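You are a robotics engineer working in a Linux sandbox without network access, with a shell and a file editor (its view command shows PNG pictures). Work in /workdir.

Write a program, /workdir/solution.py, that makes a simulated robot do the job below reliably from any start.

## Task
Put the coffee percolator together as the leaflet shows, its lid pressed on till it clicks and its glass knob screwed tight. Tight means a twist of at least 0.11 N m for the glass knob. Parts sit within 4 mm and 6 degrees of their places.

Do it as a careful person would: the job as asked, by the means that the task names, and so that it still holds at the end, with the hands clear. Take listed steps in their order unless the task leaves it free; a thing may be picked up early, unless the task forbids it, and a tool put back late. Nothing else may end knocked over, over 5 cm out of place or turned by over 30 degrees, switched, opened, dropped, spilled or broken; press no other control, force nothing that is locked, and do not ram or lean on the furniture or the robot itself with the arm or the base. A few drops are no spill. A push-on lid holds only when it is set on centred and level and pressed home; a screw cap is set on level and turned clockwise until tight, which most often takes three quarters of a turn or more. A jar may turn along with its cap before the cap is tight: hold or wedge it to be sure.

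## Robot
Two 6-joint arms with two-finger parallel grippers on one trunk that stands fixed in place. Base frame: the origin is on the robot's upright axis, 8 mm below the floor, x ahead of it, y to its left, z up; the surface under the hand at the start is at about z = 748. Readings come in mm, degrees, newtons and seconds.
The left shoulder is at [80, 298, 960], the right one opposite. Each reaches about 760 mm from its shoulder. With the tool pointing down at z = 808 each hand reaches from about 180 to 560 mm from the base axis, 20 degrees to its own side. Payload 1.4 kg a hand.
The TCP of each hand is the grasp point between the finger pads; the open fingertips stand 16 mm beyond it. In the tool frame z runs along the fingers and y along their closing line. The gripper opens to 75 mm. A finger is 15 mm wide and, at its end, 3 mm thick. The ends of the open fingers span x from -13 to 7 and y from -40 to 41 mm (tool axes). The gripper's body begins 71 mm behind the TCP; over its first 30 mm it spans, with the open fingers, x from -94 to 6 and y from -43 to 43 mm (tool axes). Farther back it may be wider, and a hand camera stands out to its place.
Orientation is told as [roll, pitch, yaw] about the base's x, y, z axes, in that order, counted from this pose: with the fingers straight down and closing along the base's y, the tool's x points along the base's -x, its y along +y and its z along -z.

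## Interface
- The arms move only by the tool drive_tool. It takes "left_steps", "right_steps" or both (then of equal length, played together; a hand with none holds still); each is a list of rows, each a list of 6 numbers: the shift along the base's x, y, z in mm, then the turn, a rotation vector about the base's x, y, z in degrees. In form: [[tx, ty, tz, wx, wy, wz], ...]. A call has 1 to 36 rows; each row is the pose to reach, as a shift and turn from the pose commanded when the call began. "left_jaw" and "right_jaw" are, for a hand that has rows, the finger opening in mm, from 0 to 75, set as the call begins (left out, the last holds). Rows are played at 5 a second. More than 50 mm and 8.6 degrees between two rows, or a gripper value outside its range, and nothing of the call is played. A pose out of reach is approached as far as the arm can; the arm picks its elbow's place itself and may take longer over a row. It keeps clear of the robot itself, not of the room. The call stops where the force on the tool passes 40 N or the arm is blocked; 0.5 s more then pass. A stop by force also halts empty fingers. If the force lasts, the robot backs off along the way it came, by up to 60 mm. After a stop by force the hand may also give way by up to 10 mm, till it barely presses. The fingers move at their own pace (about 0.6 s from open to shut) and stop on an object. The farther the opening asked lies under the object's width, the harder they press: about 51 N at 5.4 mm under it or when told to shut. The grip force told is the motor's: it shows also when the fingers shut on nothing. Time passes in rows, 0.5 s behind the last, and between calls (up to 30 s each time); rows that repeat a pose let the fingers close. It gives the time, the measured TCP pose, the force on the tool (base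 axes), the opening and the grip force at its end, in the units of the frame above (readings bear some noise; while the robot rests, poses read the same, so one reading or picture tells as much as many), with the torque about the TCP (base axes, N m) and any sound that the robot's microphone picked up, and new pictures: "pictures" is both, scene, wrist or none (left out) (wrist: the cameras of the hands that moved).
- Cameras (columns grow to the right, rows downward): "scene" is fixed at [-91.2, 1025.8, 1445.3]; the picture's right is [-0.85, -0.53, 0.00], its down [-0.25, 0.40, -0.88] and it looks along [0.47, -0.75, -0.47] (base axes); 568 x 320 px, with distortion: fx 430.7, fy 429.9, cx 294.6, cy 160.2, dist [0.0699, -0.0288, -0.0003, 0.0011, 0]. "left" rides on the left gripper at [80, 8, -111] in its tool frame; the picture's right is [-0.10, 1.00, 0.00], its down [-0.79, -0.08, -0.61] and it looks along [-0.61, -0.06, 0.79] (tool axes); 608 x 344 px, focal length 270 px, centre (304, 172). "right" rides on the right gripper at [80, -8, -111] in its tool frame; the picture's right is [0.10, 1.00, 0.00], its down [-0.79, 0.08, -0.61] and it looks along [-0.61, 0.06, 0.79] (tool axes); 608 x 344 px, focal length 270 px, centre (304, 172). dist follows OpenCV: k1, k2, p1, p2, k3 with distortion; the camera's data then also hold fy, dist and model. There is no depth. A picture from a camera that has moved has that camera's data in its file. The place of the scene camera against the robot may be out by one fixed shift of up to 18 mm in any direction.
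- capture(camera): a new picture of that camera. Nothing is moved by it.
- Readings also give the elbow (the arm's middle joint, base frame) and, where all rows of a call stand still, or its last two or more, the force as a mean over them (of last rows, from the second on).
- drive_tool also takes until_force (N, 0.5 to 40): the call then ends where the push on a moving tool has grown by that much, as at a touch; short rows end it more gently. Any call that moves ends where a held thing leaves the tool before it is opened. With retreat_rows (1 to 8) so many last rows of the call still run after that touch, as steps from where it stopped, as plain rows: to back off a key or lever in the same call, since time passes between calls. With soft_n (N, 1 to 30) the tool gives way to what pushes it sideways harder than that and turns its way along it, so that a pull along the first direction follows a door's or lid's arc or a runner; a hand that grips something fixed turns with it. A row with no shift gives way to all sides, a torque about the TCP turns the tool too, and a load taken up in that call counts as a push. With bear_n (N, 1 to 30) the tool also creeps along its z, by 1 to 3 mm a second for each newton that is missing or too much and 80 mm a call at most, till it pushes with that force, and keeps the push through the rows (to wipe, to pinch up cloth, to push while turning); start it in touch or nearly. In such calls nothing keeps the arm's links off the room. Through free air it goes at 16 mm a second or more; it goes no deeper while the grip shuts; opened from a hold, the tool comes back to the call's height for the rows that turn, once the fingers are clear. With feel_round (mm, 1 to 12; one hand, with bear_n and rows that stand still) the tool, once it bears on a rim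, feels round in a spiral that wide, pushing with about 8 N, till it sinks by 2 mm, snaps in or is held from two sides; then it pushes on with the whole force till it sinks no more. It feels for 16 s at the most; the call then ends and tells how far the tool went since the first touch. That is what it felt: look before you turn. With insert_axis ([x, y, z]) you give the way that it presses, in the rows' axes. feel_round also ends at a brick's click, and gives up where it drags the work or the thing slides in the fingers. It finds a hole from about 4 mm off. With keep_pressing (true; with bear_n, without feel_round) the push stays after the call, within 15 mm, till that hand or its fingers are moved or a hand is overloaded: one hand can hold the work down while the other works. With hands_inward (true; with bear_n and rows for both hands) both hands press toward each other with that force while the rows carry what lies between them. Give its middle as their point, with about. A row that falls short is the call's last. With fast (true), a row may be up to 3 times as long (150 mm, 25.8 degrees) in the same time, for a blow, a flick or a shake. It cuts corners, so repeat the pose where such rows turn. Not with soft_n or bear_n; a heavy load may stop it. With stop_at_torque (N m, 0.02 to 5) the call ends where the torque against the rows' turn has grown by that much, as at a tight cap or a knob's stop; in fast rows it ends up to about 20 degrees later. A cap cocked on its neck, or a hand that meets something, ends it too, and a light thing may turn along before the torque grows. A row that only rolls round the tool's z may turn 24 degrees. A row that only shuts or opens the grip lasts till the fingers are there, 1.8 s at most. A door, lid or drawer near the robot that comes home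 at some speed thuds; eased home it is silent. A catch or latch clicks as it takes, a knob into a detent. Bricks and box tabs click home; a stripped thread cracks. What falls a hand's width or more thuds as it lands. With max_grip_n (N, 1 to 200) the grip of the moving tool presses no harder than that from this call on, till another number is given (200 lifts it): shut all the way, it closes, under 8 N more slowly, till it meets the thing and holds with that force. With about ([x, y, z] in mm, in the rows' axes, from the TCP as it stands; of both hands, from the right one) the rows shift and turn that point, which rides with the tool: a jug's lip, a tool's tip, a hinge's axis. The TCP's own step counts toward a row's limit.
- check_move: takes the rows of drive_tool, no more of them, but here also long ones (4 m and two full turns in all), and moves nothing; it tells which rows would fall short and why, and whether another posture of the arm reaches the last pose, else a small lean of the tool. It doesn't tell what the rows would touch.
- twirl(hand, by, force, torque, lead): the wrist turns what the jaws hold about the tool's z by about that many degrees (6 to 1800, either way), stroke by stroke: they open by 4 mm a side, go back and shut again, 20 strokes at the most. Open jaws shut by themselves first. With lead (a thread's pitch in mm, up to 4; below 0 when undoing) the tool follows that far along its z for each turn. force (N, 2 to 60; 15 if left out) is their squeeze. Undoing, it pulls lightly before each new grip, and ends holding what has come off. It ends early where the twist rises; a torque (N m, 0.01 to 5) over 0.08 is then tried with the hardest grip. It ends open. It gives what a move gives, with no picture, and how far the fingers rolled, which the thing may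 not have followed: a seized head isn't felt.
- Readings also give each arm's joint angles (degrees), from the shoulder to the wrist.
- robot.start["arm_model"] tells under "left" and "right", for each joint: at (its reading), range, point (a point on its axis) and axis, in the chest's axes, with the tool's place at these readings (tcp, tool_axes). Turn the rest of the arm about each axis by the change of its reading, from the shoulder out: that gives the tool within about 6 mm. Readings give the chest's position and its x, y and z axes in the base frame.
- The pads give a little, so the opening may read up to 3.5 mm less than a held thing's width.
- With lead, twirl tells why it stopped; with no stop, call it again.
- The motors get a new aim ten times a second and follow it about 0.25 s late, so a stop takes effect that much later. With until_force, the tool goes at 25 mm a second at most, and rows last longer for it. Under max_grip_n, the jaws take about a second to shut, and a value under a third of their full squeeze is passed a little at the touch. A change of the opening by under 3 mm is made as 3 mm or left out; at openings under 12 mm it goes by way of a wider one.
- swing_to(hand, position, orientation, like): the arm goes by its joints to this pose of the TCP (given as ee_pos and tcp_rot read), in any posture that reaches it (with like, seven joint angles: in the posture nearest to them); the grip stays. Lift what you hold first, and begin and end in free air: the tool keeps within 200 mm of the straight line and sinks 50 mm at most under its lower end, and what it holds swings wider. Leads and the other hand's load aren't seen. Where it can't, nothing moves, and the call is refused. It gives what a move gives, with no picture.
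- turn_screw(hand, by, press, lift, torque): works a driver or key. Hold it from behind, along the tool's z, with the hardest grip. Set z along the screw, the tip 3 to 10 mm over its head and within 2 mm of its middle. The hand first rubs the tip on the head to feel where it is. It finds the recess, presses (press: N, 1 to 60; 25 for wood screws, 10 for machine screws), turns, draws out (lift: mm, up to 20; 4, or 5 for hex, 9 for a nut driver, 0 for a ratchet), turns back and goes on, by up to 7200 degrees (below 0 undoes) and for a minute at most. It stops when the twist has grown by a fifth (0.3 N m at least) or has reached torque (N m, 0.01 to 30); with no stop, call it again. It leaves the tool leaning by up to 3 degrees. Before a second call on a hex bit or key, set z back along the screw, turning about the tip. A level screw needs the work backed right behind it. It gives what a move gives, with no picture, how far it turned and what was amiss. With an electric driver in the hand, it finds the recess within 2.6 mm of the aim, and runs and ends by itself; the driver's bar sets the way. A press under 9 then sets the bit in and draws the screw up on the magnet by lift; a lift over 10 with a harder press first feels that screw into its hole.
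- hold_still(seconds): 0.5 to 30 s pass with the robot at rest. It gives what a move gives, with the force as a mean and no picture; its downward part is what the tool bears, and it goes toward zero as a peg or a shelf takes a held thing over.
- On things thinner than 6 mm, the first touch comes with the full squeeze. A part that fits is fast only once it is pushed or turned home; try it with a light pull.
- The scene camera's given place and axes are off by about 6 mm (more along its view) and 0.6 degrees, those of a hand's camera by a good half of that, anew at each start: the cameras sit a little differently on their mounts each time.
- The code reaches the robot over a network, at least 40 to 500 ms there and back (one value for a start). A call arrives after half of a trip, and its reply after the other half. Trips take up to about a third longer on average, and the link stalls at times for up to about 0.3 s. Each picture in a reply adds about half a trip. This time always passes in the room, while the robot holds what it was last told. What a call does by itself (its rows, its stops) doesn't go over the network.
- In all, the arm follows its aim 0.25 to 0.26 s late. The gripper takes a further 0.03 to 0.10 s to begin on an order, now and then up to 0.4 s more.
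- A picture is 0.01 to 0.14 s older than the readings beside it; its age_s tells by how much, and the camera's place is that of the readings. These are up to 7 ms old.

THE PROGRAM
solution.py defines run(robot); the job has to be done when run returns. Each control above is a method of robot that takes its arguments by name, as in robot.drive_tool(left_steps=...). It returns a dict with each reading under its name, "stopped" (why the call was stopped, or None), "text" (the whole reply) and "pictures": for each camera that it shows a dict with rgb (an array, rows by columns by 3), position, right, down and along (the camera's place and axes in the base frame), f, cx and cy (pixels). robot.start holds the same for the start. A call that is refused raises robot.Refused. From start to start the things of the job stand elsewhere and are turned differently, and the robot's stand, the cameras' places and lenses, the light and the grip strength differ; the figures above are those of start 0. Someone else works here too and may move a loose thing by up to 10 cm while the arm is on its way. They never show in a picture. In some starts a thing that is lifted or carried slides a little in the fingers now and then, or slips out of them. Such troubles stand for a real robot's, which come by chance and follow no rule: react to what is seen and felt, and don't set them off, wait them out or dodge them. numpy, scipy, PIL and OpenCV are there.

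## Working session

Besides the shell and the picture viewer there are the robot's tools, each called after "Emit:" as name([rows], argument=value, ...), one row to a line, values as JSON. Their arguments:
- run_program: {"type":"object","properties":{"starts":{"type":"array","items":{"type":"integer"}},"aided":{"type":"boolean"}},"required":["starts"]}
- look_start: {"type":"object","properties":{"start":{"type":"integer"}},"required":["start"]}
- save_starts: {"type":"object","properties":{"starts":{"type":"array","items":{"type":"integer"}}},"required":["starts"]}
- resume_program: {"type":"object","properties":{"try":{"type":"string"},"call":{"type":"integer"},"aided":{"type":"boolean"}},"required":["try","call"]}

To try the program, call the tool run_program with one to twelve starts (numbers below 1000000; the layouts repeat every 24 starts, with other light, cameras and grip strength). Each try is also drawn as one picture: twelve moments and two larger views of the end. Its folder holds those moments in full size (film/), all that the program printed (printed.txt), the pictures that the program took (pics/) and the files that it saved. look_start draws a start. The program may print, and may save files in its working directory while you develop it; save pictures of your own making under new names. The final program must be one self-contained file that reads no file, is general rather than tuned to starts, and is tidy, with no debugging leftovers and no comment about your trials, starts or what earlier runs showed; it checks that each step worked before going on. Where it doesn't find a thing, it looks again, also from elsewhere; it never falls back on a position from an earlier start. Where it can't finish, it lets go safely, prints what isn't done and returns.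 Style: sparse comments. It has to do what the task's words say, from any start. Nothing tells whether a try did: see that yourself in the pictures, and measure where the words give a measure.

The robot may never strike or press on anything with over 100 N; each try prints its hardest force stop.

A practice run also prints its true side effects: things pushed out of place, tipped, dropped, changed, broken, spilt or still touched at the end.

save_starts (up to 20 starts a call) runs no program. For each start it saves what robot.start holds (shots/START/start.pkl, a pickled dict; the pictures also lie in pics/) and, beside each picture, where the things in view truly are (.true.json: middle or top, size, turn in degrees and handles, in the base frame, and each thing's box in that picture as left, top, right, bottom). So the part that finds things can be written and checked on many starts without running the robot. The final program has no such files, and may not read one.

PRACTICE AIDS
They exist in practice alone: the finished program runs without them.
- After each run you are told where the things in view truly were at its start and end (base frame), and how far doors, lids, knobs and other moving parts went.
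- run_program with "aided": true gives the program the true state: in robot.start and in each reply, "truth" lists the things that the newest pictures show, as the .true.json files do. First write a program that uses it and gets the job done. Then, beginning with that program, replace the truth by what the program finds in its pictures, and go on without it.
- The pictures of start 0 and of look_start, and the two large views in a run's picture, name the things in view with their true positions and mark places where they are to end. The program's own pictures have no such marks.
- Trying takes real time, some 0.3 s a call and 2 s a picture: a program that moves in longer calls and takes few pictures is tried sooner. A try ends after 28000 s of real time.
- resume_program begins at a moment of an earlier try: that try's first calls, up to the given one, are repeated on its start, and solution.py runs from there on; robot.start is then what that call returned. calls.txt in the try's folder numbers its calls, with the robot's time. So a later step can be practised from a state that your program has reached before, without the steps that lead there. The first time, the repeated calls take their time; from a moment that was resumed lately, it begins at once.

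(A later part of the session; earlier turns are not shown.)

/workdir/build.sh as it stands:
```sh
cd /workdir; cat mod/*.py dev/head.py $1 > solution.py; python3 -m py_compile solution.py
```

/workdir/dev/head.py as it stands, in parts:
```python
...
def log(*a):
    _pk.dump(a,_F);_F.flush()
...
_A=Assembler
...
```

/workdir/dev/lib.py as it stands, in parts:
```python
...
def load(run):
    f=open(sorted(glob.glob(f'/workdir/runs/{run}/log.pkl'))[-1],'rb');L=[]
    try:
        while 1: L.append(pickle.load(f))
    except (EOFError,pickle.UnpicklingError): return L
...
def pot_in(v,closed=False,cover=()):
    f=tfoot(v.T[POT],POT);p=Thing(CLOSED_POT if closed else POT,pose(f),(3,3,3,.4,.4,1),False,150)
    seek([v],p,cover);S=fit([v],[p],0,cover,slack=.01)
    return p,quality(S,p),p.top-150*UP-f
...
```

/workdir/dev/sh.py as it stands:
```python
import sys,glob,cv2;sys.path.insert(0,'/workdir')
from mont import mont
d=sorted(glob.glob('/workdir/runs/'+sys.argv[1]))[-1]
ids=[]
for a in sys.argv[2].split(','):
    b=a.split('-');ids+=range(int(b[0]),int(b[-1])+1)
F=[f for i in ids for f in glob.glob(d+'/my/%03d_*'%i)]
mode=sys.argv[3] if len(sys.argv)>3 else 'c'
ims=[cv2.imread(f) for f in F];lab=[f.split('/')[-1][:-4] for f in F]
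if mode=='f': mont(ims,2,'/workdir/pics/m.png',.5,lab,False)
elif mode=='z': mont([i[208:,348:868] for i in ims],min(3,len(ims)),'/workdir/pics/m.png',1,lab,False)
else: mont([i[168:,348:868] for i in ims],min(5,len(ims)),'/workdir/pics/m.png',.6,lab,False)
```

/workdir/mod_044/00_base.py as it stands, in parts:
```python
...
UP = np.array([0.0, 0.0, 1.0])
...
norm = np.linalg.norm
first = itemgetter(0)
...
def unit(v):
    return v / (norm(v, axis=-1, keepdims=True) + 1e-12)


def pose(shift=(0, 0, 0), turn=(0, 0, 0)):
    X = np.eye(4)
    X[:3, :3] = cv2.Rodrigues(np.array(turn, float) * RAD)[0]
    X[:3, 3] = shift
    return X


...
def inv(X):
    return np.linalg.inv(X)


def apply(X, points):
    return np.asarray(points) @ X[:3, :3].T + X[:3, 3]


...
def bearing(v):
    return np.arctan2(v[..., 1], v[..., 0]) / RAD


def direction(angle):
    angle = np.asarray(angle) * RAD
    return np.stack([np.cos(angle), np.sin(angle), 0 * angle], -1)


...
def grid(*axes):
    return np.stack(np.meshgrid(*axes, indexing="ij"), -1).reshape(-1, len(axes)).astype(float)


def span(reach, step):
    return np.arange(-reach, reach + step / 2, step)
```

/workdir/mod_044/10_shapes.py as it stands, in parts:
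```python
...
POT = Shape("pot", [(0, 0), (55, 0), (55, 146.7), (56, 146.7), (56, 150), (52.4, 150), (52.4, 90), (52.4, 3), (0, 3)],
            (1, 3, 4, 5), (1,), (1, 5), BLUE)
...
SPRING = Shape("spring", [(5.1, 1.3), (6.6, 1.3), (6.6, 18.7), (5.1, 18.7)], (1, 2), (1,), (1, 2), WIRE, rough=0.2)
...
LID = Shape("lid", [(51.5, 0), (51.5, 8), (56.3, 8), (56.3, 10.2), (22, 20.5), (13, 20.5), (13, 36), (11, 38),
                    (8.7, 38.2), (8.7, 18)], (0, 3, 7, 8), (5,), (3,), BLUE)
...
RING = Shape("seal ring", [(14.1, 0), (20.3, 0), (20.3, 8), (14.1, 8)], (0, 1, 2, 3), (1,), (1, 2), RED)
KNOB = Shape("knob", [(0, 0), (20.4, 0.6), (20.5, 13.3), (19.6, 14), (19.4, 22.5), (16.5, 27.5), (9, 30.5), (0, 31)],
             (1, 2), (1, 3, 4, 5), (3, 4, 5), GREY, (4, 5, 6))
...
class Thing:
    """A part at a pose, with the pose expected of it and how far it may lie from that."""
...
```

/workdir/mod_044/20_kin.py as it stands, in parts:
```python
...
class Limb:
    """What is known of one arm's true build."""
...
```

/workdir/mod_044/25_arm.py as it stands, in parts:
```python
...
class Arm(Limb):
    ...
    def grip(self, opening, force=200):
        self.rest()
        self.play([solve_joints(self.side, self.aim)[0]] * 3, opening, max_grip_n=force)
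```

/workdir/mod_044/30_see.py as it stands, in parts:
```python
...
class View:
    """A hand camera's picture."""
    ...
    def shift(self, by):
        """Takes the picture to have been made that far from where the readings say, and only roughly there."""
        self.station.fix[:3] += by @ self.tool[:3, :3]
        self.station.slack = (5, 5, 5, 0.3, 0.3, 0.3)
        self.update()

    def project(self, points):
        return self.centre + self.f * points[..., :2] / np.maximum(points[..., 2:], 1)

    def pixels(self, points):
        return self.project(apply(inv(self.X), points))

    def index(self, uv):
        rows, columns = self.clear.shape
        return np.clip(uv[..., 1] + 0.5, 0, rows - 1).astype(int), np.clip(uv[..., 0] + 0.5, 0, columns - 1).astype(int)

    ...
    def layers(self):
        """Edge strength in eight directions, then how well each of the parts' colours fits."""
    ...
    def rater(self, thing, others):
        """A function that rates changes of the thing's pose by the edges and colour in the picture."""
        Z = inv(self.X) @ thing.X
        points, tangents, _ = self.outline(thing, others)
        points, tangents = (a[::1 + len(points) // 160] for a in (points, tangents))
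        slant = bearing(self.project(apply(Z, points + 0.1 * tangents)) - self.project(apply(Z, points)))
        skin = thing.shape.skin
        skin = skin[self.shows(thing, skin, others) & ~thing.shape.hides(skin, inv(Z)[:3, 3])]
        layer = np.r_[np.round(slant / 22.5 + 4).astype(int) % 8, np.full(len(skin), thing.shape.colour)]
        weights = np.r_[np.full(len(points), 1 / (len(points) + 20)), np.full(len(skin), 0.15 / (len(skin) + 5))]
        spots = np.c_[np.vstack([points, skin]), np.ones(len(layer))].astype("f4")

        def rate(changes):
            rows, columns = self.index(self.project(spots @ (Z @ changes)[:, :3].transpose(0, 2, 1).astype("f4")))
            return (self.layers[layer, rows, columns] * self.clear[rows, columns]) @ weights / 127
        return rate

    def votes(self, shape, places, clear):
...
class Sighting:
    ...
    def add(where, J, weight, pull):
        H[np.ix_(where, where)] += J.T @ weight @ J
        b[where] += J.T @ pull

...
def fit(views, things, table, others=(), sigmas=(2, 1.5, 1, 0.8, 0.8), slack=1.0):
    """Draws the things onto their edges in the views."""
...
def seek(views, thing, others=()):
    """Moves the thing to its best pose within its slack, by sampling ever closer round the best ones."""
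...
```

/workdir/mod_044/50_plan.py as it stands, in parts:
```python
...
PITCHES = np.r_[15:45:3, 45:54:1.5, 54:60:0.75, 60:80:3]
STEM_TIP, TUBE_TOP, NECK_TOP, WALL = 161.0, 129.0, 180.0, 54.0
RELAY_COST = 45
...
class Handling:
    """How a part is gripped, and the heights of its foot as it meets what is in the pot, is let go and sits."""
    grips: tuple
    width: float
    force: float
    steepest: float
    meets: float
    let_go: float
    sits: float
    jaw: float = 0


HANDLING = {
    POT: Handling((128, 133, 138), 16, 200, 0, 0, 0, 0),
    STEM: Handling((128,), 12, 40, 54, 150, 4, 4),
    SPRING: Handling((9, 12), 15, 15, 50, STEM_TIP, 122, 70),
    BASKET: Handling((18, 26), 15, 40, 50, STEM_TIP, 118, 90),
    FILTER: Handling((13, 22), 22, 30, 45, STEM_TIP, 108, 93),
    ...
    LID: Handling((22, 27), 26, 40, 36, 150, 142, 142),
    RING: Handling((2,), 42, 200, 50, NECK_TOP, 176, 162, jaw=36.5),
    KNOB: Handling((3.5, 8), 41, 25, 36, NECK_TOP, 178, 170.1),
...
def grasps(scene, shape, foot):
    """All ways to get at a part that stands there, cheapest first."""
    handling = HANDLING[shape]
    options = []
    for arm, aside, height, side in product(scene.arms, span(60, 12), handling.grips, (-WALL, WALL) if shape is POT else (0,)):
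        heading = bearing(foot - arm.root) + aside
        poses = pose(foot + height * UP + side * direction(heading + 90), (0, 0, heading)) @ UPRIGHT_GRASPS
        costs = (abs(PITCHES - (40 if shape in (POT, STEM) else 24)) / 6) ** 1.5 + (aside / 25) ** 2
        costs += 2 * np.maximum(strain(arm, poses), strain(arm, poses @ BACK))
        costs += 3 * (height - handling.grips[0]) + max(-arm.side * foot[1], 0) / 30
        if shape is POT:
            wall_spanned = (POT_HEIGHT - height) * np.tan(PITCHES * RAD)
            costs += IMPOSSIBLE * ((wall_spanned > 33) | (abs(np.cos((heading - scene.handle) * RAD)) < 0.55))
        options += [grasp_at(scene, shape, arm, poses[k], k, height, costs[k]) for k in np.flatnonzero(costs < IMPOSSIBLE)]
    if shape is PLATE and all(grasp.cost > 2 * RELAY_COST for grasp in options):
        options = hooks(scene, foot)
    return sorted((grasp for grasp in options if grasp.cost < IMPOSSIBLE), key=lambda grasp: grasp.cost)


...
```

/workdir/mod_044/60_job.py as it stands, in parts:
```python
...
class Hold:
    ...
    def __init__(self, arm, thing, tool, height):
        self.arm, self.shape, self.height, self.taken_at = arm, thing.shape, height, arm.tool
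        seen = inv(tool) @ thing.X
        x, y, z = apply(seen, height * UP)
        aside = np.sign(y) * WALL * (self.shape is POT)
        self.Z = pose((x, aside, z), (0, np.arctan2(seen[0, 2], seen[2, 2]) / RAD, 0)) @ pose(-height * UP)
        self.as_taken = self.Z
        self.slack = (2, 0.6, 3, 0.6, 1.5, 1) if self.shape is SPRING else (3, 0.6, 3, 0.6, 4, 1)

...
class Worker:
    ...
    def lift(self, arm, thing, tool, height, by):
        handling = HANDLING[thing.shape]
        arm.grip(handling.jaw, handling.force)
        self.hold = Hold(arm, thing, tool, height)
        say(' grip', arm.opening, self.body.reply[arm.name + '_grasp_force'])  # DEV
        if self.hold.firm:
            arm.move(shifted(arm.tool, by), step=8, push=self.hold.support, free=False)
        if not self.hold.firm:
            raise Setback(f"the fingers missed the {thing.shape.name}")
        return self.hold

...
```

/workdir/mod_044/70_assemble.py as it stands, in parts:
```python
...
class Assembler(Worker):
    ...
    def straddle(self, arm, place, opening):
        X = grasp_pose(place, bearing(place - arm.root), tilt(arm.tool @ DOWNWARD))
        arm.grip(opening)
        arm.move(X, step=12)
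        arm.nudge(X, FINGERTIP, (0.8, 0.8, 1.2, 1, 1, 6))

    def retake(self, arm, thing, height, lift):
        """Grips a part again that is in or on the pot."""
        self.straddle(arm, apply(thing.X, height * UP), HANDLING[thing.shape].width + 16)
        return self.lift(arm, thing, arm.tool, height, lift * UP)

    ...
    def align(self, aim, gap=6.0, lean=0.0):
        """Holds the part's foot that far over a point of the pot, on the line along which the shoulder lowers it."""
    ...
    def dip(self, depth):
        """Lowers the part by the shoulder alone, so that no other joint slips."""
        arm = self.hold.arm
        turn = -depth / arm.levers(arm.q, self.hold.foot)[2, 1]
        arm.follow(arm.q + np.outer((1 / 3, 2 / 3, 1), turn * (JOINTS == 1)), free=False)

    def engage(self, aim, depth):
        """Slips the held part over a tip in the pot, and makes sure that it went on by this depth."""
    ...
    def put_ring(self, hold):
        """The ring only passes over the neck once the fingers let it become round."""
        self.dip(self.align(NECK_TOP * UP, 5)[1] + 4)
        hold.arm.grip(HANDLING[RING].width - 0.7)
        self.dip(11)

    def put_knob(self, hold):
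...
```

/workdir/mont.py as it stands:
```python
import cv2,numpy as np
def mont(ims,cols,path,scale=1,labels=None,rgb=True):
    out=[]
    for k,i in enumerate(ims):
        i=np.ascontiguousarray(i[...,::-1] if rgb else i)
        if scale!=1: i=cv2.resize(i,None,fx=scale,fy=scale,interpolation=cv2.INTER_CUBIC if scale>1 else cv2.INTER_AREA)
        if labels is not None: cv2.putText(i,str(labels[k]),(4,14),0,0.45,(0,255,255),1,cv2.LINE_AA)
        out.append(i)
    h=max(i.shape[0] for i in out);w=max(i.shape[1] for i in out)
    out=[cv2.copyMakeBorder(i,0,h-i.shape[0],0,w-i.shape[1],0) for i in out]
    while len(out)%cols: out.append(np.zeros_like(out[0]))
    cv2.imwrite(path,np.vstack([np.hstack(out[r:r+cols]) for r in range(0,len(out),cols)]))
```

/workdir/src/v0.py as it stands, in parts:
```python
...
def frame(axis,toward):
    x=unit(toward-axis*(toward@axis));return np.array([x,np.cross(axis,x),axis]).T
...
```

```bash
cd /workdir && cat > dev/a.py <<'E'
from dev.ed import sub
sub('50','STEM_TIP, TUBE_TOP, NECK_TOP, WALL = 161.0, 129.0, 180.0, 54.0','STEM_TIP, TUBE_TOP, NECK_TOP = 161.0, 129.0, 180.0')
sub('50','''    """How a part is gripped, and the heights of its foot as it meets what is in the pot, is let go and sits."""''',
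'''    """How a part is gripped: across its middle, or by a wall at some radius.

    Meets, let_go and sits are heights of its foot above the pot's.
    """''')
sub('50','    jaw: float = 0\n','    wall: float = 0\n')
sub('50','16, 200, 0, 0, 0, 0),','16, 200, 0, 0, 0, 0, wall=54),')
sub('50','RING: Handling((2,), 42, 200, 50, NECK_TOP, 176, 162, jaw=36.5),','RING: Handling((4,), 6, 15, 36, NECK_TOP, 176, 162, wall=17.2),')
sub('50','(-WALL, WALL) if shape is POT else (0,)):','{-handling.wall, handling.wall}):')
sub('60','np.sign(y) * WALL * (self.shape is POT)','np.sign(y) * HANDLING[self.shape].wall')
sub('60','''        handling = HANDLING[thing.shape]
        arm.grip(handling.jaw, handling.force)
''','''        arm.grip(0, HANDLING[thing.shape].force)
''')
sub('70','''        """The ring only passes over the neck once the fingers let it become round."""
        self.dip(self.align(NECK_TOP * UP, 5)[1] + 4)
        hold.arm.grip(HANDLING[RING].width - 0.7)
        self.dip(11)
''','''        self.engage(HANDLING[hold.shape].meets * UP, 1.5)
''')
sub('70','''        self.straddle(arm, apply(thing.X, height * UP), HANDLING[thing.shape].width + 16)
''','''        handling, aside = HANDLING[thing.shape], direction(bearing(thing.foot - arm.root) + 90)
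        self.straddle(arm, apply(thing.X, height * UP) + handling.wall * aside, handling.width + 16)
''')
E
python3 -m dev.a; grep -n "WALL" mod/*.py; cat > dev/ringonly.py <<'E'
_fp=_A.fit_part
def _stop(self,shape):
    if shape is KNOB: raise SystemExit
    if shape in (LID,RING): _fp(self,shape)
_A.fit_part=_stop
_r2=run
def run(robot):
    try: _r2(robot)
    except SystemExit: pass
E
sh build.sh dev/ringonly.py
```

```text
(no output)
```

Emit:
run_program(starts=[241,12,23,17], aided=true)

```text
start 241: the program ran to its end; ended at 180 s after 110 calls; force stops 0; side effects: none; picture: runs/047_start241/film.png
truly, at the start (base frame, mm): percolator pot middle [616.0, 92.0, 820.0], turned -77.0 degrees; pump stem middle [465.0, 58.0, 823.0], turned 141.0 degrees; stem spring middle [374.0, 140.0, 755.0], turned 149.0 degrees; coffee basket middle [509.0, 265.0, 765.0], turned 166.0 degrees; mesh filter middle [362.0, 267.0, 761.0], turned 157.0 degrees; spreader plate middle [620.0, -122.0, 752.0], turned 90.0 degrees; seal ring middle [428.0, 157.0, 749.0], turned 121.0 degrees; percolator lid middle [442.0, -160.0, 764.0], turned -169.0 degrees; glass knob middle [363.0, 51.0, 760.0], turned -9.0 degrees; cover thumb nut middle [370.0, 484.0, 751.0], turned -88.0 degrees; panel cover middle [547.0, 436.0, 776.0], turned 2.0 degrees; cover thumb nut middle [367.0, 559.0, 751.0], turned -88.0 degrees
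truly, at the end (base frame, mm): percolator pot middle [350.0, -50.0, 820.0], turned -150.0 degrees; pump stem middle [465.0, 58.0, 823.0], turned 141.0 degrees; stem spring middle [374.0, 140.0, 755.0], turned 149.0 degrees; coffee basket middle [509.0, 265.0, 765.0], turned 166.0 degrees; mesh filter middle [362.0, 267.0, 761.0], turned 157.0 degrees; spreader plate middle [620.0, -122.0, 752.0], turned 90.0 degrees; seal ring middle [360.0, -44.0, 911.0], turned 100.0 degrees; percolator lid middle [361.0, -44.0, 906.0], turned -150.0 degrees; glass knob middle [363.0, 51.0, 760.0], turned -9.0 degrees; rubber grommet middle [431.0, -433.0, 751.0], turned -88.0 degrees

start 12: the program ran to its end; ended at 170 s after 98 calls; force stops 0; side effects: none; picture: runs/047_start12/film.png
truly, at the start (base frame, mm): percolator pot middle [521.0, -94.0, 820.0], turned -94.0 degrees; pump stem middle [650.0, -156.0, 824.0], turned -143.0 degrees; stem spring middle [382.0, -129.0, 755.0], turned 154.0 degrees; coffee basket middle [570.0, 77.0, 765.0], turned 173.0 degrees; mesh filter middle [392.0, 159.0, 762.0], turned -141.0 degrees; spreader plate middle [574.0, -345.0, 752.0], turned 140.0 degrees; seal ring middle [384.0, -10.0, 749.0], turned 90.0 degrees; percolator lid middle [406.0, -370.0, 764.0], turned -99.0 degrees; glass knob middle [374.0, -194.0, 761.0], turned -71.0 degrees; cover thumb nut middle [449.0, 309.0, 751.0], turned -96.0 degrees; cover thumb nut middle [457.0, 383.0, 751.0], turned -96.0 degrees
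truly, at the end (base frame, mm): percolator pot middle [521.0, -94.0, 820.0], turned -94.0 degrees; pump stem middle [650.0, -156.0, 824.0], turned -143.0 degrees; stem spring middle [382.0, -129.0, 755.0], turned 154.0 degrees; coffee basket middle [570.0, 77.0, 765.0], turned 173.0 degrees; mesh filter middle [392.0, 159.0, 762.0], turned -141.0 degrees; spreader plate middle [574.0, -345.0, 752.0], turned 140.0 degrees; seal ring middle [522.0, -81.0, 911.0], turned 70.0 degrees; percolator lid middle [521.0, -81.0, 906.0], turned -62.0 degrees; glass knob middle [374.0, -194.0, 761.0], turned -71.0 degrees; panel cover middle [618.0, 236.0, 777.0], turned -6.0 degrees; cover thumb nut middle [449.0, 309.0, 751.0], turned -96.0 degrees; leaflet middle [852.0, -214.0, 878.0], turned -102.0 degrees; cover thumb nut middle [457.0, 383.0, 751.0], turned -96.0 degrees

start 23: the program ran to its end; ended at 186 s after 130 calls; force stops 0; side effects: none; picture: runs/047_start23/film.png
truly, at the start (base frame, mm): percolator pot middle [517.0, -96.0, 819.0], turned 170.0 degrees; pump stem middle [649.0, 38.0, 823.0], turned 11.0 degrees; stem spring middle [672.0, -246.0, 754.0], turned -12.0 degrees; coffee basket middle [529.0, 78.0, 765.0], turned 67.0 degrees; mesh filter middle [386.0, 163.0, 761.0], turned 26.0 degrees; spreader plate middle [554.0, -238.0, 751.0], turned 14.0 degrees; seal ring middle [379.0, 7.0, 748.0], turned 45.0 degrees; percolator lid middle [377.0, -277.0, 763.0], turned 67.0 degrees; glass knob middle [369.0, -121.0, 760.0], turned -32.0 degrees; cover thumb nut middle [456.0, 337.0, 750.0], turned -96.0 degrees
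truly, at the end (base frame, mm): percolator pot middle [471.0, -73.0, 819.0], turned 177.0 degrees; pump stem middle [649.0, 38.0, 823.0], turned 11.0 degrees; stem spring middle [672.0, -246.0, 754.0], turned -12.0 degrees; coffee basket middle [529.0, 78.0, 765.0], turned 67.0 degrees; mesh filter middle [386.0, 163.0, 761.0], turned 26.0 degrees; spreader plate middle [554.0, -238.0, 751.0], turned 14.0 degrees; seal ring middle [484.0, -73.0, 911.0], turned 40.0 degrees; percolator lid middle [484.0, -74.0, 906.0], turned 92.0 degrees; glass knob middle [369.0, -121.0, 760.0], turned -32.0 degrees; panel cover middle [624.0, 264.0, 776.0], turned -6.0 degrees; cover thumb nut middle [456.0, 337.0, 750.0], turned -96.0 degrees; leaflet middle [882.0, -92.0, 877.0], turned -91.0 degrees; cover thumb nut middle [463.0, 411.0, 750.0], turned -96.0 degrees

start 17: the program ran to its end; ended at 183 s after 119 calls; force stops 0; side effects: none; picture: runs/047_start17/film.png
truly, at the start (base frame, mm): percolator pot middle [521.0, -120.0, 808.0], turned -5.0 degrees; pump stem middle [691.0, -115.0, 812.0], turned 159.0 degrees; stem spring middle [501.0, -275.0, 743.0], turned -12.0 degrees; coffee basket middle [664.0, 63.0, 754.0], turned -52.0 degrees; mesh filter middle [464.0, 145.0, 750.0], turned 157.0 degrees; spreader plate middle [680.0, -276.0, 740.0], turned 174.0 degrees; seal ring middle [364.0, -104.0, 737.0], turned 95.0 degrees; percolator lid middle [398.0, -269.0, 752.0], turned 1.0 degrees; glass knob middle [542.0, -222.0, 749.0], turned 117.0 degrees; rubber grommet middle [396.0, -559.0, 740.0], turned -95.0 degrees; cover thumb nut middle [446.0, 358.0, 739.0], turned -95.0 degrees; large burner cap middle [481.0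, -555.0, 737.0], turned -95.0 degrees
truly, at the end (base frame, mm): percolator pot middle [417.0, 19.0, 808.0], turned 19.0 degrees; pump stem middle [691.0, -115.0, 812.0], turned 159.0 degrees; stem spring middle [501.0, -275.0, 743.0], turned -12.0 degrees; coffee basket middle [664.0, 63.0, 754.0], turned -52.0 degrees; mesh filter middle [464.0, 145.0, 750.0], turned 157.0 degrees; spreader plate middle [680.0, -276.0, 740.0], turned 174.0 degrees; seal ring middle [404.0, 15.0, 900.0], turned 114.0 degrees; percolator lid middle [405.0, 15.0, 895.0], turned 36.0 degrees; glass knob middle [542.0, -222.0, 749.0], turned 117.0 degrees; cover thumb nut middle [446.0, 358.0, 739.0], turned -95.0 degrees; panel cover middle [616.0, 289.0, 765.0], turned -5.0 degrees; cover thumb nut middle [452.0, 433.0, 739.0], turned -95.0 degrees
```

```bash
cd /workdir; for s in 241 12 23 17; do ./L 047_start$s | awk '/ck .* seal ring/{p=1} p' | grep -v "== ck"; done; python3 dev/sh.py 047_start23 14-24 c
```

```text
seal ring left cost 0.0 pitch 24.0 h 4 t 136.9
#14 pick [(.89,182)] [0.55 1.02 1.31] [21.27 -6.52 -50.2 ]
#15 pick [(.9,182 .77,209)] [1.09 1.01 1.08] [0.83 0.43 0.4 ]
 grip 6.9 39.5
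#16#17 held seal [1.7 -1.6 211.4] t0.4 [(.79,191 .79,174 .79,333 .69,100)] T[0.5 -2.6 211. ] t1 
#18#19 held seal [-0. -0.3 185.3] t0.5 [(.85,196 .78,175 .81,296 .61,101)] T[-0.5 -0.6 185. ] t0 
#20#21 held seal [-0.6 0.3 177.5] t1.5 [(.84,226 .83,161 .8,302 .65,93)] T[-1.5 -0.6 177. ] t1 
#22#23 seat seal [-0.6 -0. 161.7] t0.4 [(.63,105 .52,49)] T[-1.5 -0.6 162. ] t0 
#24#25 seat seal [-0.6 -0.3 161.2] t1.3 [(.61,103 .5,49)] T[-1.5 -0.6 162. ] t0 
#26#27 seat seal [0.2 -0.5 160.6] t8.5 [(.52,116 .53,47)] T[-1.5 -0.6 162. ] t0 
#28#29 seat seal [-0.2 2.5 182.9] t8.7 [(.3,216 .18,97)] T[-1.5 -0.6 162. ] t0 
#30#31 seat seal [-1.2 3.4 202.1] t13.5 [(.24,234 .19,77)] T[-1.5 -0.6 162. ] t0 
seal ring right cost 0.35 pitch 27.0 h 4 t 121.9
#10 pick [(.9,175)] [0.73 0.9 1.64] [20.01 17.69 -48.24]
#11 pick [(.9,175 .85,201)] [1.29 1.13 1.39] [1.43 0.73 0.68]
 grip 6.0 10.5
#12#13 held seal [1.3 1. 208.6] t0.6 [(.85,199 .83,177 .79,294 .74,63)] T[0.1 1.7 209. ] t1 
#14#15 held seal [0.3 -0.3 184.1] t0.3 [(.8,200 .84,177 .82,256 .71,58)] T[-0.9 -0.3 184. ] t0 
#16#17 held seal [-0.8 -0.3 175.6] t1.6 [(.79,255 .86,158 .81,251 .77,54)] T[-0.9 -0.3 175. ] t1 
#18#19 seat seal [0.2 -0.4 162.2] t0.7 [(.73,135 .75,56)] T[0.1 -0.3 162. ] t0 
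seal ring right cost 0.24 pitch 24.0 h 4 t 129.7
#14 pick [(.88,182)] [1.37 0.51 1.07] [16.96 13.28 -49.06]
#15 pick [(.88,182 .83,215)] [1.9 0.73 0.6 ] [-0.46 -1.09 -1.28]
 grip 5.7 17.3
#16#17 held seal [4.1 1.9 208.3] t0.4 [(.83,181 .8,185 .82,290 .8,67)] T[2.7 1.7 209. ] t1 
#18#19 held seal [-0.3 -0.6 184.3] t0.0 [(.84,182 .81,185 .84,252 .86,61)] T[-1.3 -0.3 185. ] t0 
#20#21 held seal [-0.1 1.3 184.4] t1.0 [(.84,175 .82,185 .84,251 .89,59)] T[-1.3 1.7 185. ] t1 
#22#23 held seal [0. 0.9 184.5] t0.4 [(.84,174 .82,184 .83,252 .89,56)] T[-1.3 0.7 185. ] t1 
#24#25 held seal [-0.6 0.5 174.6] t0.6 [(.76,240 .84,164 .83,247 .91,54)] T[-1.3 -0.3 174. ] t2 
#26#27 seat seal [-0.6 0.5 162.2] t0.3 [(.67,122 .78,62)] T[-0.3 0.7 163. ] t0 
seal ring right cost 0.58 pitch 27.0 h 4 t 141.8
#16 pick [(.83,179)] [2.72 -0.7 0.16] [28.73 6.23 -48.47]
#17 pick [(.83,178 .78,209)] [3.17 0.41 -0.61] [0.06 1.07 0.22]
 grip 5.9 13.5
#18#19 held seal [2.2 -2.2 208.1] t0.2 [(.79,214 .82,176 .75,335 .72,98)] T[1.6 -1.7 209. ] t1 
#20#21 held seal [-0.4 0.2 185.1] t0.4 [(.79,190 .83,176 .79,298 .75,100)] T[-0.4 0.3 186. ] t0 
#22#23 held seal [-0.8 -0.2 175.9] t1.7 [(.78,262 .87,157 .79,308 .76,92)] T[-0.4 0.3 176. ] t1 
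#24#25 seat seal [-0.9 -0.1 161.9] t0.1 [(.63,104 .5,48)] T[-0.4 0.3 163. ] t0 
#26#27 seat seal [-0.9 -0.1 162. ] t0.9 [(.66,116 .5,52)] T[-0.4 0.3 163. ] t0 
#28#29 seat seal [-0.9 -0.1 162.2] t1.2 [(.65,122 .51,63)] T[-0.4 0.3 163. ] t0 
#30#31 seat seal [-1. 0.2 179.4] t8.1 [(.33,212 .38,88)] T[-0.4 0.3 163. ] t0 
#32#33 seat seal [-0.1 0.3 201. ] t11.3 [(.24,235 .27,78)] T[-0.4 0.3 163. ] t0 
```

```bash
cd /workdir && cat > dev/springset.py <<'E'
from dev.lib import *
out=[]
for d in sorted(glob.glob('runs/0[234]*_start*/log.pkl')):
    run=d.split('/')[1]
    if int(run[:3])<29 or run[:3]=='047': continue
    L=[l for l in load(run) if l[0]=='view']
    try: firsts={h:[l for l in L if l[1]==h][0][2] for h in('left','right')}
    except IndexError: continue
    n=0
    for i,l in enumerate(L):
        T={NAMES[t['name']]:t for t in l[2].get('truth') or [] if t['name'] in NAMES}
        if SPRING not in T or l[3][0][2] is None or l[3][1][2] is None: continue
        away=norm(np.array(l[2]['pictures'][l[1]]['position'])-T[SPRING]['centre'])
        near=norm(np.array(l[2][l[1]+'_ee_pos'])-T[SPRING]['centre'])
        h=T[SPRING]['centre'][2]-l[4]
        if near<85 and (h<20 or (h>150 and near<30)):
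            out.append((run,l,{h:{k:(v if k!='pictures' else {c:{a:b for a,b in p.items() if a!='rgb'} for c,p in v.items()}) for k,v in r.items()} for h,r in firsts.items()},L[i+1] if h>150 and i+1<len(L) else None));n+=1
    print(run,n,end='; ')
pickle.dump(out,open('springset.pkl','wb'))
E
python3 -m dev.springset; ls -la springset.pkl; cat > dev/sp.py <<'E'
from dev.lib import *
def mk(l,first):
    A=[Limb(h,first[h]) for h in('left','right')]
    for a,s in zip(A,l[3]): a.errors,a.mount,a.table_tint=s
    k=l[1]=='right';v=View(l[2],A[k],A[1-k]);v.table=l[4];v.reply=l[2];v.clock=l[2]['clock']
    v.T={NAMES[t['name']]:t for t in l[2].get('truth') or [] if t['name'] in NAMES};return v
SET=pickle.load(open('springset.pkl','rb'))
def crop(v,c,r=30,k=4,im=None):
    u=v.pixels(np.array(c));im=v.rgb if im is None else im
    return cv2.resize(cv2.getRectSubPix(im,(2*r,2*r),tuple(map(float,u.round()))),None,fx=k,fy=k,interpolation=cv2.INTER_CUBIC)[::-1,::-1].copy()
E
cat > dev/a.py <<'E'
from dev.sp import *
ims=[];lab=[];seen=set()
for run,l,f,nx in SET:
    key=(run[4:],nx is None)
    if key in seen or (nx is None and len(seen)%5): continue
    seen.add(key);v=mk(l,f);ims.append(crop(v,v.T[SPRING]['centre'],25)[...,::-1].copy());lab.append(run)
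mont(ims[:28],7,'pics/m.png',1,lab,False)
E
python3 -m dev.a
```

```text
029_start22 10; 029_start5 13; 029_start8 7; 031_start16 7; 031_start20 7; 031_start3 3; 031_start4 0; 031_start59 53; 031_start61 3; 031_start64 12; 031_start69 5; 033_start64 0; 034_start64 0; 035_start16 7; 035_start20 7; 035_start22 7; 035_start3 3; 035_start4 7; 035_start59 54; 035_start61 11; 035_start69 12; 037_start16 0; 038_start10 48; 038_start11 11; 038_start12 15; 038_start14 16; 038_start3 2; 038_start4 7; 038_start59 9; 038_start69 12; 039_start4 9; 040_start12 7; 040_start17 5; 040_start18 8; 040_start19 6; 040_start23 6; 040_start59 13; 040_start6 5; 040_start7 9; 041_start23 0; 042_start59 0; 043_start16 0; 046_start241 6; 046_start243 2; 046_start249 5; 046_start253 9; 046_start254 14; 046_start255 7; 046_start260 5; 046_start261 9; 046_start417 6; -rw-r--r-- 1 agent agent 494730614 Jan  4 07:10 springset.pkl
```

View /workdir/pics/m.png

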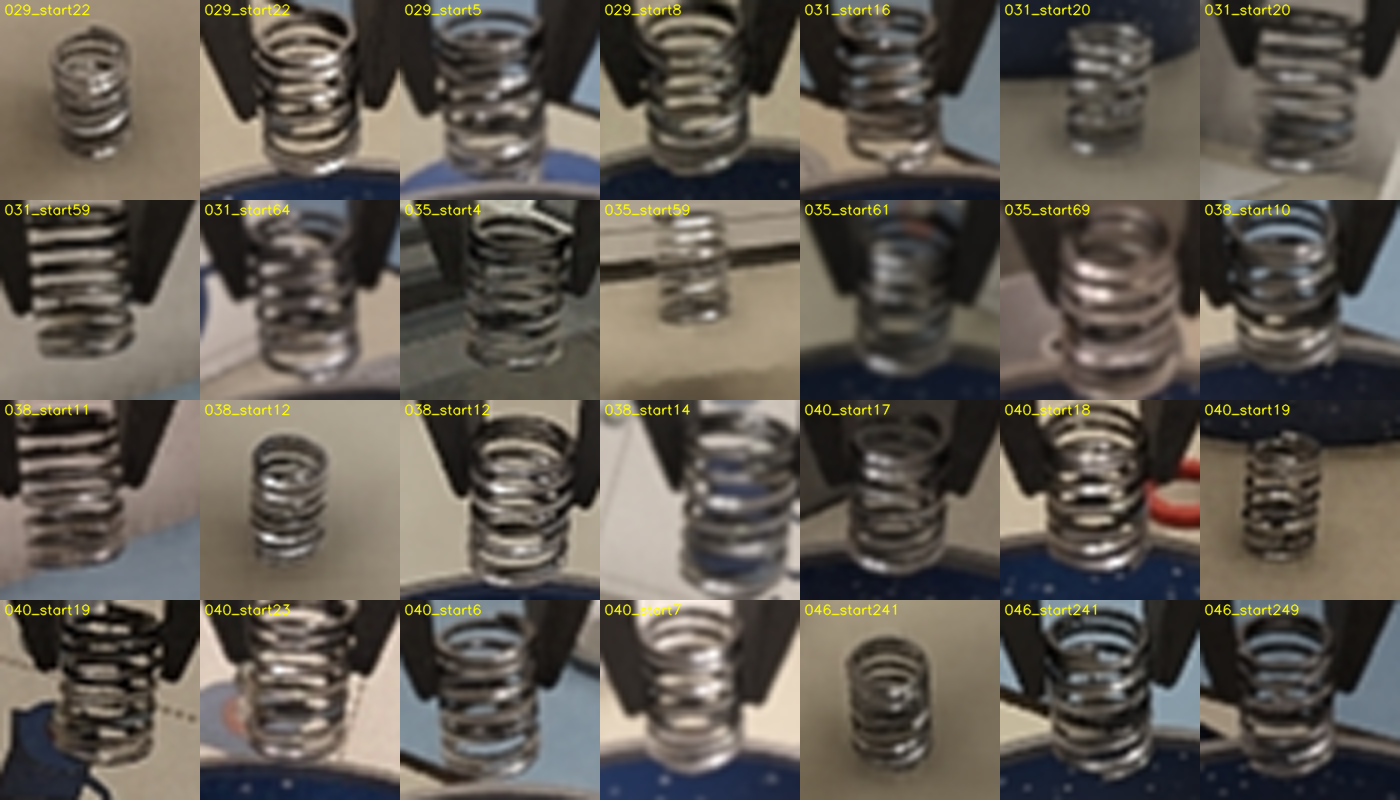

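```bash
cd /workdir && cat > dev/a.py <<'E'
from dev.sp import *
# held pairs with pot-anchored truth
out=[];cnt={}
for run,l,f,nx in SET:
    if nx is None or nx[1]==l[1] or nx[2]['clock']-l[2]['clock']>2: continue
    if cnt.get(run,0)>=4: continue
    v,w=mk(l,f),mk(nx,f)
    if POT not in v.T or POT not in w.T or v.T[SPRING]['tilt']>8: continue
    p,q,d=pot_in(v);p2,q2,d2=pot_in(w)
    if min(q,q2)<.55: continue
    v.station.slack=(.01,)*6;w.shift(p.top-p2.top)
    cnt[run]=cnt.get(run,0)+1
    for x in (v,w): x.reply=None;x.layers
    out.append((run,v,w,p,np.array(v.T[SPRING]['centre'])+d))
print(len(out),len(cnt))
pickle.dump(out,open('held.pkl','wb'))
picks=[];cnt={}
for run,l,f,nx in SET:
    if nx is not None or cnt.get(run,0)>=6: continue
    v=mk(l,f)
    if v.opening<30 or abs(apply(inv(v.tool),v.T[SPRING]['centre'])[:2]).max()>16: continue
    cnt[run]=cnt.get(run,0)+1;v.reply=None;v.layers;picks.append((run,v))
print(len(picks),sum(v.T[SPRING]['tilt']>45 for r,v in picks))
pickle.dump(picks,open('picks.pkl','wb'))
E
time python3 -m dev.a; rm springset.pkl; df -h . | tail -1; free -g | head -2
```

```text
/dev/vda        252G   14G   68G  17% /
               total        used        free      shared  buff/cache   available
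Mem:               3           0           3           0           0           3bash: 12096 Killed                     python3 -m dev.a

real	0m33.:00s
user	0m21.038s
sys	0m5.398s
```

```bash
cd /workdir; python3 -m dev.springset >/dev/null; mkdir -p ds; python3 - <<'E'
s=open('/workdir/dev/a.py').read()
s=s.replace("out.append((run,v,w,p,np.array(v.T[SPRING]['centre'])+d))","out.append(0);pickle.dump((run,v,w,p.X,np.array(v.T[SPRING]['centre'])+d,strip(v),strip(w)),open('ds/held_%03d.pkl'%len(out),'wb'))")
s=s.replace("picks.append((run,v))","picks.append(v.T[SPRING]['tilt']);pickle.dump((run,v,strip(v)),open('ds/pick_%03d.pkl'%len(picks),'wb'))")
s=s.replace("pickle.dump(out,open('held.pkl','wb'))","").replace("pickle.dump(picks,open('picks.pkl','wb'))","").replace("sum(v.T[SPRING]['tilt']>45 for r,v in picks)","sum(t>45 for t in picks)")
s=s.replace("# held pairs","def strip(v):\n    t=v.T.get(SPRING);v.T=None;return t\n#")
open('/workdir/dev/a.py','w').write(s)
E
time python3 -m dev.a; cp dev/a.py dev/mkds.py; sed -i '/^SET=/d' dev/sp.py; rm springset.pkl; du -sh ds
```

```text
134 35
151 15
2.8G	ds
real	0m29.364s
user	0m28.148s
sys	0m1.013s
```

```bash
cd /workdir && cat >> dev/sp.py <<'E'
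def ds(kind):
    for f in sorted(glob.glob(f'/workdir/ds/{kind}_*.pkl')): yield pickle.load(open(f,'rb'))
E
cat > dev/a.py <<'E'
from dev.sp import *
import dev.lib as lib
old=View.rater
SP=np.vstack([r*direction(np.arange(0,360,30)+7*k)+z*UP for k,z in enumerate(np.linspace(1,19,10)) for r in (6,3)])
def make(c,oriented,wold,s0=.6,s1=1.0,mid=.35):
    def rater(self,thing,others):
        Z=inv(self.X)@thing.X
        ax,ay=unit(self.pixels(thing.top)-self.pixels(thing.foot))
        grey=cv2.GaussianBlur(self.image.mean(2),(0,0),s0)
        W=((ax*ax,(2,0)),(2*ax*ay,(1,1)),(ay*ay,(0,2))) if oriented else ((1,(2,0)),(1,(0,2)))
        bend=sum(float(w)*cv2.Sobel(grey,-1,*o,scale=1/4) for w,o in W)
        st=cv2.GaussianBlur(abs(bend),(0,0),s1)/self.light
        st=(st**2/(st**2+c**2)-mid)*self.clear
        spots=np.c_[SP,np.ones(len(SP))].astype('f4');r0=old(self,thing,others)
        def rate(changes):
            rows,cols=self.index(self.project(spots@(Z@changes)[:,:3].transpose(0,2,1).astype('f4')))
            return st[rows,cols].mean(1)+(wold*r0(changes) if wold else 0)
        return rate
    return rater
V={'old':old,'o.03':make(.03,1,0),'o.05':make(.05,1,0),'i.04':make(.04,0,0),'o.04+':make(.04,1,.5),'o.04++':make(.04,1,1)}
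R={k:[] for k in V};names=[]
for n,(run,v,w,pX,c,t,_) in enumerate(ds('held')):
    if n%2: continue
    pot=Thing(POT,pX);ray=unit(c-v.X[:3,3]);side=unit(np.cross(ray,UP));up=np.cross(side,ray);names.append((n,run))
    for k,f in V.items():
        View.rater=f;row=[]
        for dz in (-5,0,5):
            th=Thing(SPRING,pose(c+(dz-10)*UP,(0,0,bearing(ray))),(2,.6,3,.6,1.5,1),False,13)
            s=seek([v],th,[pot]);e=(th.middle-c)@up
            row.append((e,s))
        R[k].append(row)
for k in V:
    E=np.array(R[k])[:,:,0];print(k,'med',np.median(E,0),'mad',np.median(abs(E-np.median(E))),'>2.5:',(abs(E-np.median(E))>2.5).sum(0),[names[i] for i in np.flatnonzero((abs(E-np.median(E))>2.5).any(1))][:8],'score',np.percentile(np.array(R[k])[:,1,1],[0,10,50]))
E
time python3 -m dev.a
```

```text
old med [-1.99 -0.64 -0.4 ] mad 0.8527093004997632 >2.5: [13  2  7] [(0, '029_start22'), (18, '031_start20'), (20, '031_start59'), (22, '031_start59'), (28, '035_start16'), (34, '035_start20'), (60, '038_start11'), (62, '038_start11')] score [0.22 0.23 0.3 ]
o.03 med [-4.23 -2.71 -0.65] mad 1.4598827400840548 >2.5: [16  0 12] [(0, '029_start22'), (4, '029_start5'), (6, '029_start5'), (12, '031_start16'), (18, '031_start20'), (22, '031_start59'), (24, '031_start64'), (26, '031_start64')] score [0.39 0.48 0.51]
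o.05 med [-3.65 -1.99 -0.39] mad 1.226772698277963 >2.5: [15  2  9] [(0, '029_start22'), (4, '029_start5'), (10, '029_start8'), (12, '031_start16'), (18, '031_start20'), (36, '035_start22'), (46, '035_start59'), (48, '035_start61')] score [0.27 0.4  0.45]
i.04 med [-4.4  -2.72 -0.74] mad 1.4623564061488916 >2.5: [22  0 14] [(0, '029_start22'), (4, '029_start5'), (6, '029_start5'), (12, '031_start16'), (14, '031_start16'), (18, '031_start20'), (24, '031_start64'), (26, '031_start64')] score [0.39 0.47 0.5 ]
o.04+ med [-2.4  -0.97 -0.74] mad 0.882304274148675 >2.5: [11  2  1] [(0, '029_start22'), (12, '031_start16'), (18, '031_start20'), (26, '031_start64'), (28, '035_start16'), (34, '035_start20'), (46, '035_start59'), (60, '038_start11')] score [0.44 0.57 0.61]
o.04++ med [-2.12 -0.86 -0.78] mad 0.8513010740011131 >2.5: [13  4  2] [(0, '029_start22'), (12, '031_start16'), (16, '031_start20'), (18, '031_start20'), (20, '031_start59'), (22, '031_start59'), (26, '031_start64'), (28, '035_start16')] score [0.55 0.69 0.77]
real	0m52.890s
user	0m49.602s
sys	0m3.164s
```

```bash
cd /workdir && cat > dev/b.py <<'E'
from dev.sp import *
P={};ims=[];lab=[]
zs=np.arange(-20,20.1,.5)
for n,(run,v,w,pX,c,t,_) in enumerate(ds('held')):
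    if n%3: continue
    ray=unit(c-v.X[:3,3]);side=unit(np.cross(ray,UP));up=np.cross(side,ray)
    G=c+zs[::-1,None,None]*up+np.arange(-10,10.1,.5)[None,:,None]*side
    uv=v.pixels(G).astype('f4')
    g=cv2.remap(v.image.mean(2),uv,None,cv2.INTER_CUBIC)
    lg=np.log(np.maximum(g,0)+15)
    b=cv2.Sobel(cv2.GaussianBlur(lg,(0,0),1.5,sigmaY=.6),-1,0,2,scale=1/4)
    e=cv2.GaussianBlur(abs(b),(0,0),1);e=e*e/(e*e+.05**2)
    half=10*up[2]+6.6*abs(ray[2])
    im=np.dstack([np.hstack([g*1.3,e*255]).clip(0,255)]*3);im[:,41:,2]*=v.clear[v.index(uv)]*.6+.4
    im=cv2.resize(im.astype('u1'),None,fx=2,fy=2)
    for s in(-1,1): y=int(81+s*half*4);cv2.line(im,(70,y),(95,y),(0,255,0))
    ims.append(im);lab.append(str(n))
mont(ims,9,'pics/m.png',1,lab,False)
E
python3 -m dev.b
```

```text
(no output)
```

View /workdir/pics/m.png

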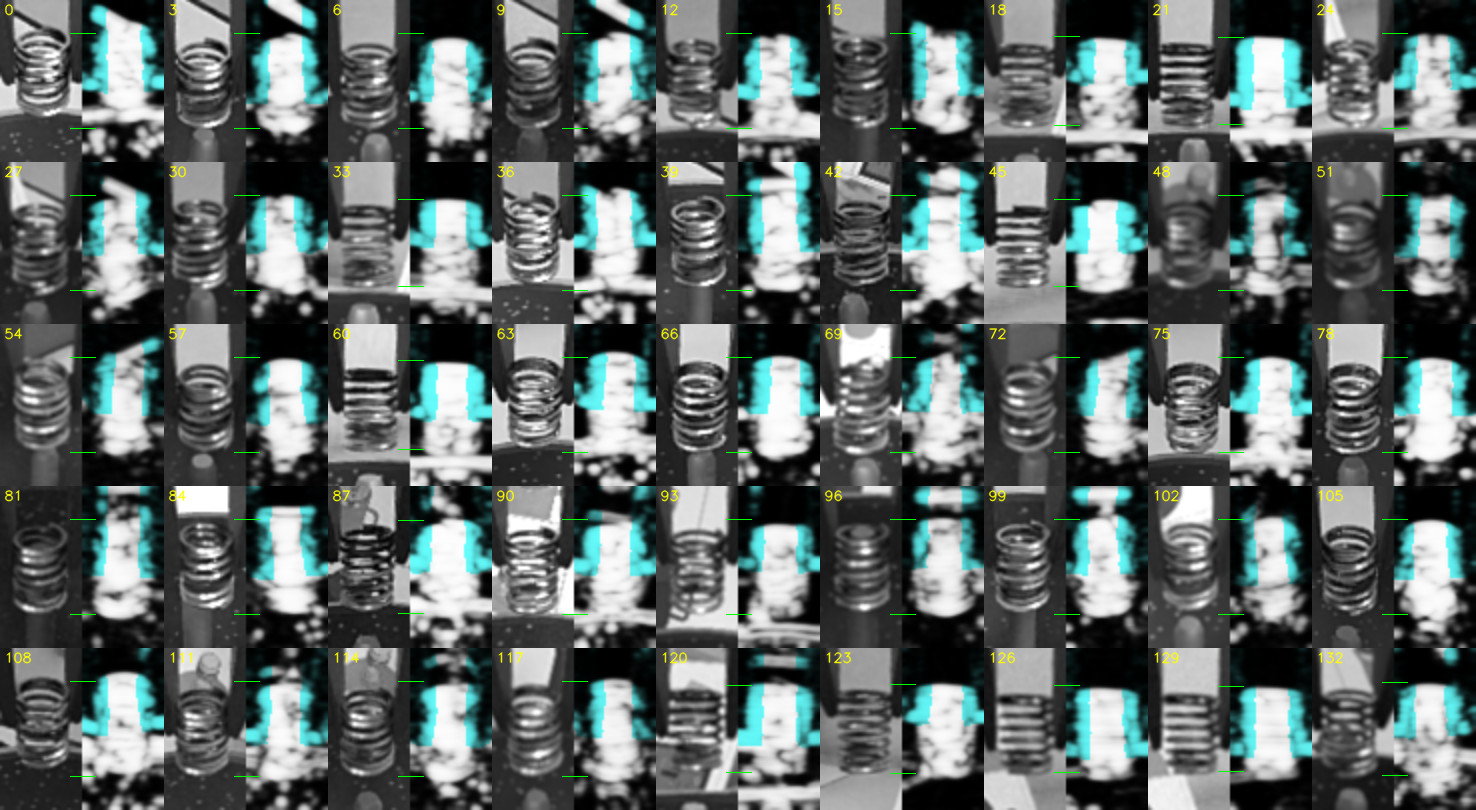

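```bash
cd /workdir && python3 - <<'E'
s=open('dev/a.py').read()
a=s.index('SP=np');b=s.index("R={k")
s=s[:a]+'''def make(c,wneg,wold,oriented=1):
    def rater(self,thing,others):
        Z=inv(self.X)@thing.X
        ax,ay=unit(self.pixels(thing.top)-self.pixels(thing.foot))
        grey=cv2.GaussianBlur(np.log(self.rgb.mean(2,dtype='f4')+15),(0,0),.8)
        W=((ax*ax,(2,0)),(2*ax*ay,(1,1)),(ay*ay,(0,2))) if oriented else ((1,(2,0)),(1,(0,2)))
        bend=sum(float(w)*cv2.Sobel(grey,-1,*o,scale=1/4) for w,o in W)
        st=cv2.GaussianBlur(abs(bend),(0,0),1)
        st=st**2/(st**2+c**2)-.4
        eye=inv(Z)[:3,3];ray=unit(10*UP-eye);side=unit(np.cross(ray,UP));along=np.cross(side,ray)
        half=9.5*along[2]+6.3*abs(ray[2])
        G=grid(span(4.5,1.5),span(half+4,1));wt=np.where(abs(G[:,1])<half+.5,1,-wneg)/(14*half)
        spots=np.c_[10*UP+G@[side,along],np.ones(len(G))].astype('f4');r0=old(self,thing,others)
        def rate(changes):
            rows,cols=self.index(self.project(spots@(Z@changes)[:,:3].transpose(0,2,1).astype('f4')))
            return st[rows,cols]@wt+(wold*r0(changes) if wold else 0)
        return rate
    return rater
V={'.03':make(.03,1,0),'.03 .5':make(.03,.5,0),'.03+':make(.03,1,.5),'.03++':make(.03,.7,1),'i.03+':make(.03,1,.5,0)}
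'''+s[b:]
open('dev/a.py','w').write(s)
E
time python3 -m dev.a
```

```text
.03 med [-1.23 -1.03 -0.89] mad 0.48380435727403137 >2.5: [3 2 6] [(0, '029_start22'), (26, '031_start64'), (38, '035_start22'), (84, '040_start18'), (90, '040_start23'), (92, '040_start23'), (94, '040_start59')] score [0.44 0.52 0.59]
.03 .5 med [-1.28 -0.99 -0.84] mad 0.40271291444495905 >2.5: [1 2 4] [(0, '029_start22'), (38, '035_start22'), (84, '040_start18'), (92, '040_start23')] score [0.46 0.54 0.58]
.03+ med [-1.22 -0.92 -0.79] mad 0.6422753608168283 >2.5: [0 1 4] [(0, '029_start22'), (84, '040_start18'), (90, '040_start23'), (92, '040_start23')] score [0.56 0.64 0.72]
.03++ med [-1.28 -0.93 -0.84] mad 0.6264115196255619 >2.5: [2 1 1] [(0, '029_start22'), (20, '031_start59'), (34, '035_start20')] score [0.68 0.79 0.86]
i.03+ med [-1.21 -0.83 -0.77] mad 0.6461377013848996 >2.5: [0 2 6] [(0, '029_start22'), (38, '035_start22'), (84, '040_start18'), (90, '040_start23'), (92, '040_start23'), (130, '046_start417')] score [0.56 0.61 0.68]
real	0m47.293s
user	0m45.121s
sys	0m2.097s
```

```bash
cd /workdir && cat > dev/b.py <<'E'
from dev.ed import sub
sub('30','''        spots = np.c_[np.vstack([points, skin]), np.ones(len(layer))].astype("f4")

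        def rate(changes):
            rows, columns = self.index(self.project(spots @ (Z @ changes)[:, :3].transpose(0, 2, 1).astype("f4")))
            return (self.layers[layer, rows, columns] * self.clear[rows, columns]) @ weights / 127
        return rate
''','''        coils = [self.coil_rater(Z)] if thing.shape is SPRING and norm(Z[:3, 3]) < 220 else []

        def rate(changes):
            rows, columns = self.landing(np.vstack([points, skin]), Z @ changes)
            score = (self.layers[layer, rows, columns] * self.clear[rows, columns]) @ weights / 127
            return np.mean([score, *(1.5 * coil(changes) for coil in coils)], 0)
        return rate

    def coil_rater(self, Z):
        """Any coil could pass for the spring's end, so this rates how well stripes fill its length and no more."""
        middle = SPRING.height / 2 * UP
        u, v = unit(self.project(apply(Z, middle)) - self.project(Z[:3, 3]))
        grey = cv2.GaussianBlur(np.log(self.rgb.mean(2) + 15), (0, 0), 0.8)
        bend = sum(w * cv2.Sobel(grey, -1, 2 - k, k, scale=1 / 4) for k, w in enumerate((u * u, 2 * u * v, v * v)))
        stripes = 0.6 - 1 / (1 + (cv2.GaussianBlur(abs(bend), (0, 0), 1) / 0.03) ** 2)
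        ray = unit(middle - inv(Z)[:3, 3])
        across = unit(np.cross(ray, UP))
        half = 9.5 * norm(ray[:2]) + 6.3 * abs(ray[2])
        spots = grid(span(4.5, 1.5), span(half + 4, 1))
        weights = np.where(abs(spots[:, 1]) < half + 0.5, 1, -0.5) / (14 * half)
        return lambda changes: stripes[self.landing(middle + spots @ [across, np.cross(across, ray)], Z @ changes)] @ weights

    def landing(self, points, poses):
        """The pixels of the points, for each of many poses in the camera's frame."""
        points = np.c_[points, np.ones(len(points))].astype("f4")
        return self.index(self.project(points @ poses[:, :3].transpose(0, 2, 1).astype("f4")))
''')
E
python3 -m dev.b; cat > dev/a.py <<'E'
from dev.sp import *
R=[];names=[];rng=np.random.default_rng(0)
for n,(run,v,w,pX,c,t,_) in enumerate(ds('held')):
    pot=Thing(POT,pX,(.01,)*6,False);ray=unit(c-v.X[:3,3]);side=unit(np.cross(ray,UP));up=np.cross(side,ray);names.append((n,run));B=np.array([side,up,ray])
    d=rng.normal(size=3)*(.3,3,2)
    th=Thing(SPRING,pose(c-10.5*UP+d@B,(0,0,bearing(ray))),(2,.6,3,.6,1.5,1),False,13)
    row=[d]
    seek([v,w],th,[pot]);row.append(B@(th.foot+10*UP-c));X=th.X
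    for sig in((2,1.5,1,.8,.8),(1,.8)):
        th.X=X;f=fit([v,w],[th],0,[pot],sig,slack=.01);row.append(B@(th.foot+10*UP-c))
    R.append(row)
R=np.array(R)
for k in range(4):
    E=R[:,k];m=np.median(E,0);print(k,'med',m,'sd',E.std(0),'mad',np.median(abs(E-m),0),'>2.5',(abs(E-m)>2.5).sum(0))
E
time python3 -m dev.a
```

```text
0 med [-0.04 -0.37  0.1 ] sd [0.33 2.89 1.78] mad [0.24 2.05 1.25] >2.5 [ 0 55 21]
1 med [-0.06 -0.31  0.38] sd [0.35 0.94 1.22] mad [0.25 0.57 0.7 ] >2.5 [0 0 6]
2 med [-0.07 -0.39  0.42] sd [0.37 0.82 1.52] mad [0.26 0.5  0.95] >2.5 [ 0  2 11]
3 med [-0.09 -0.33  0.42] sd [0.36 0.87 1.27] mad [0.23 0.53 0.65] >2.5 [0 0 7]
real	0m11.509s
user	0m10.760s
sys	0m0.696s
```

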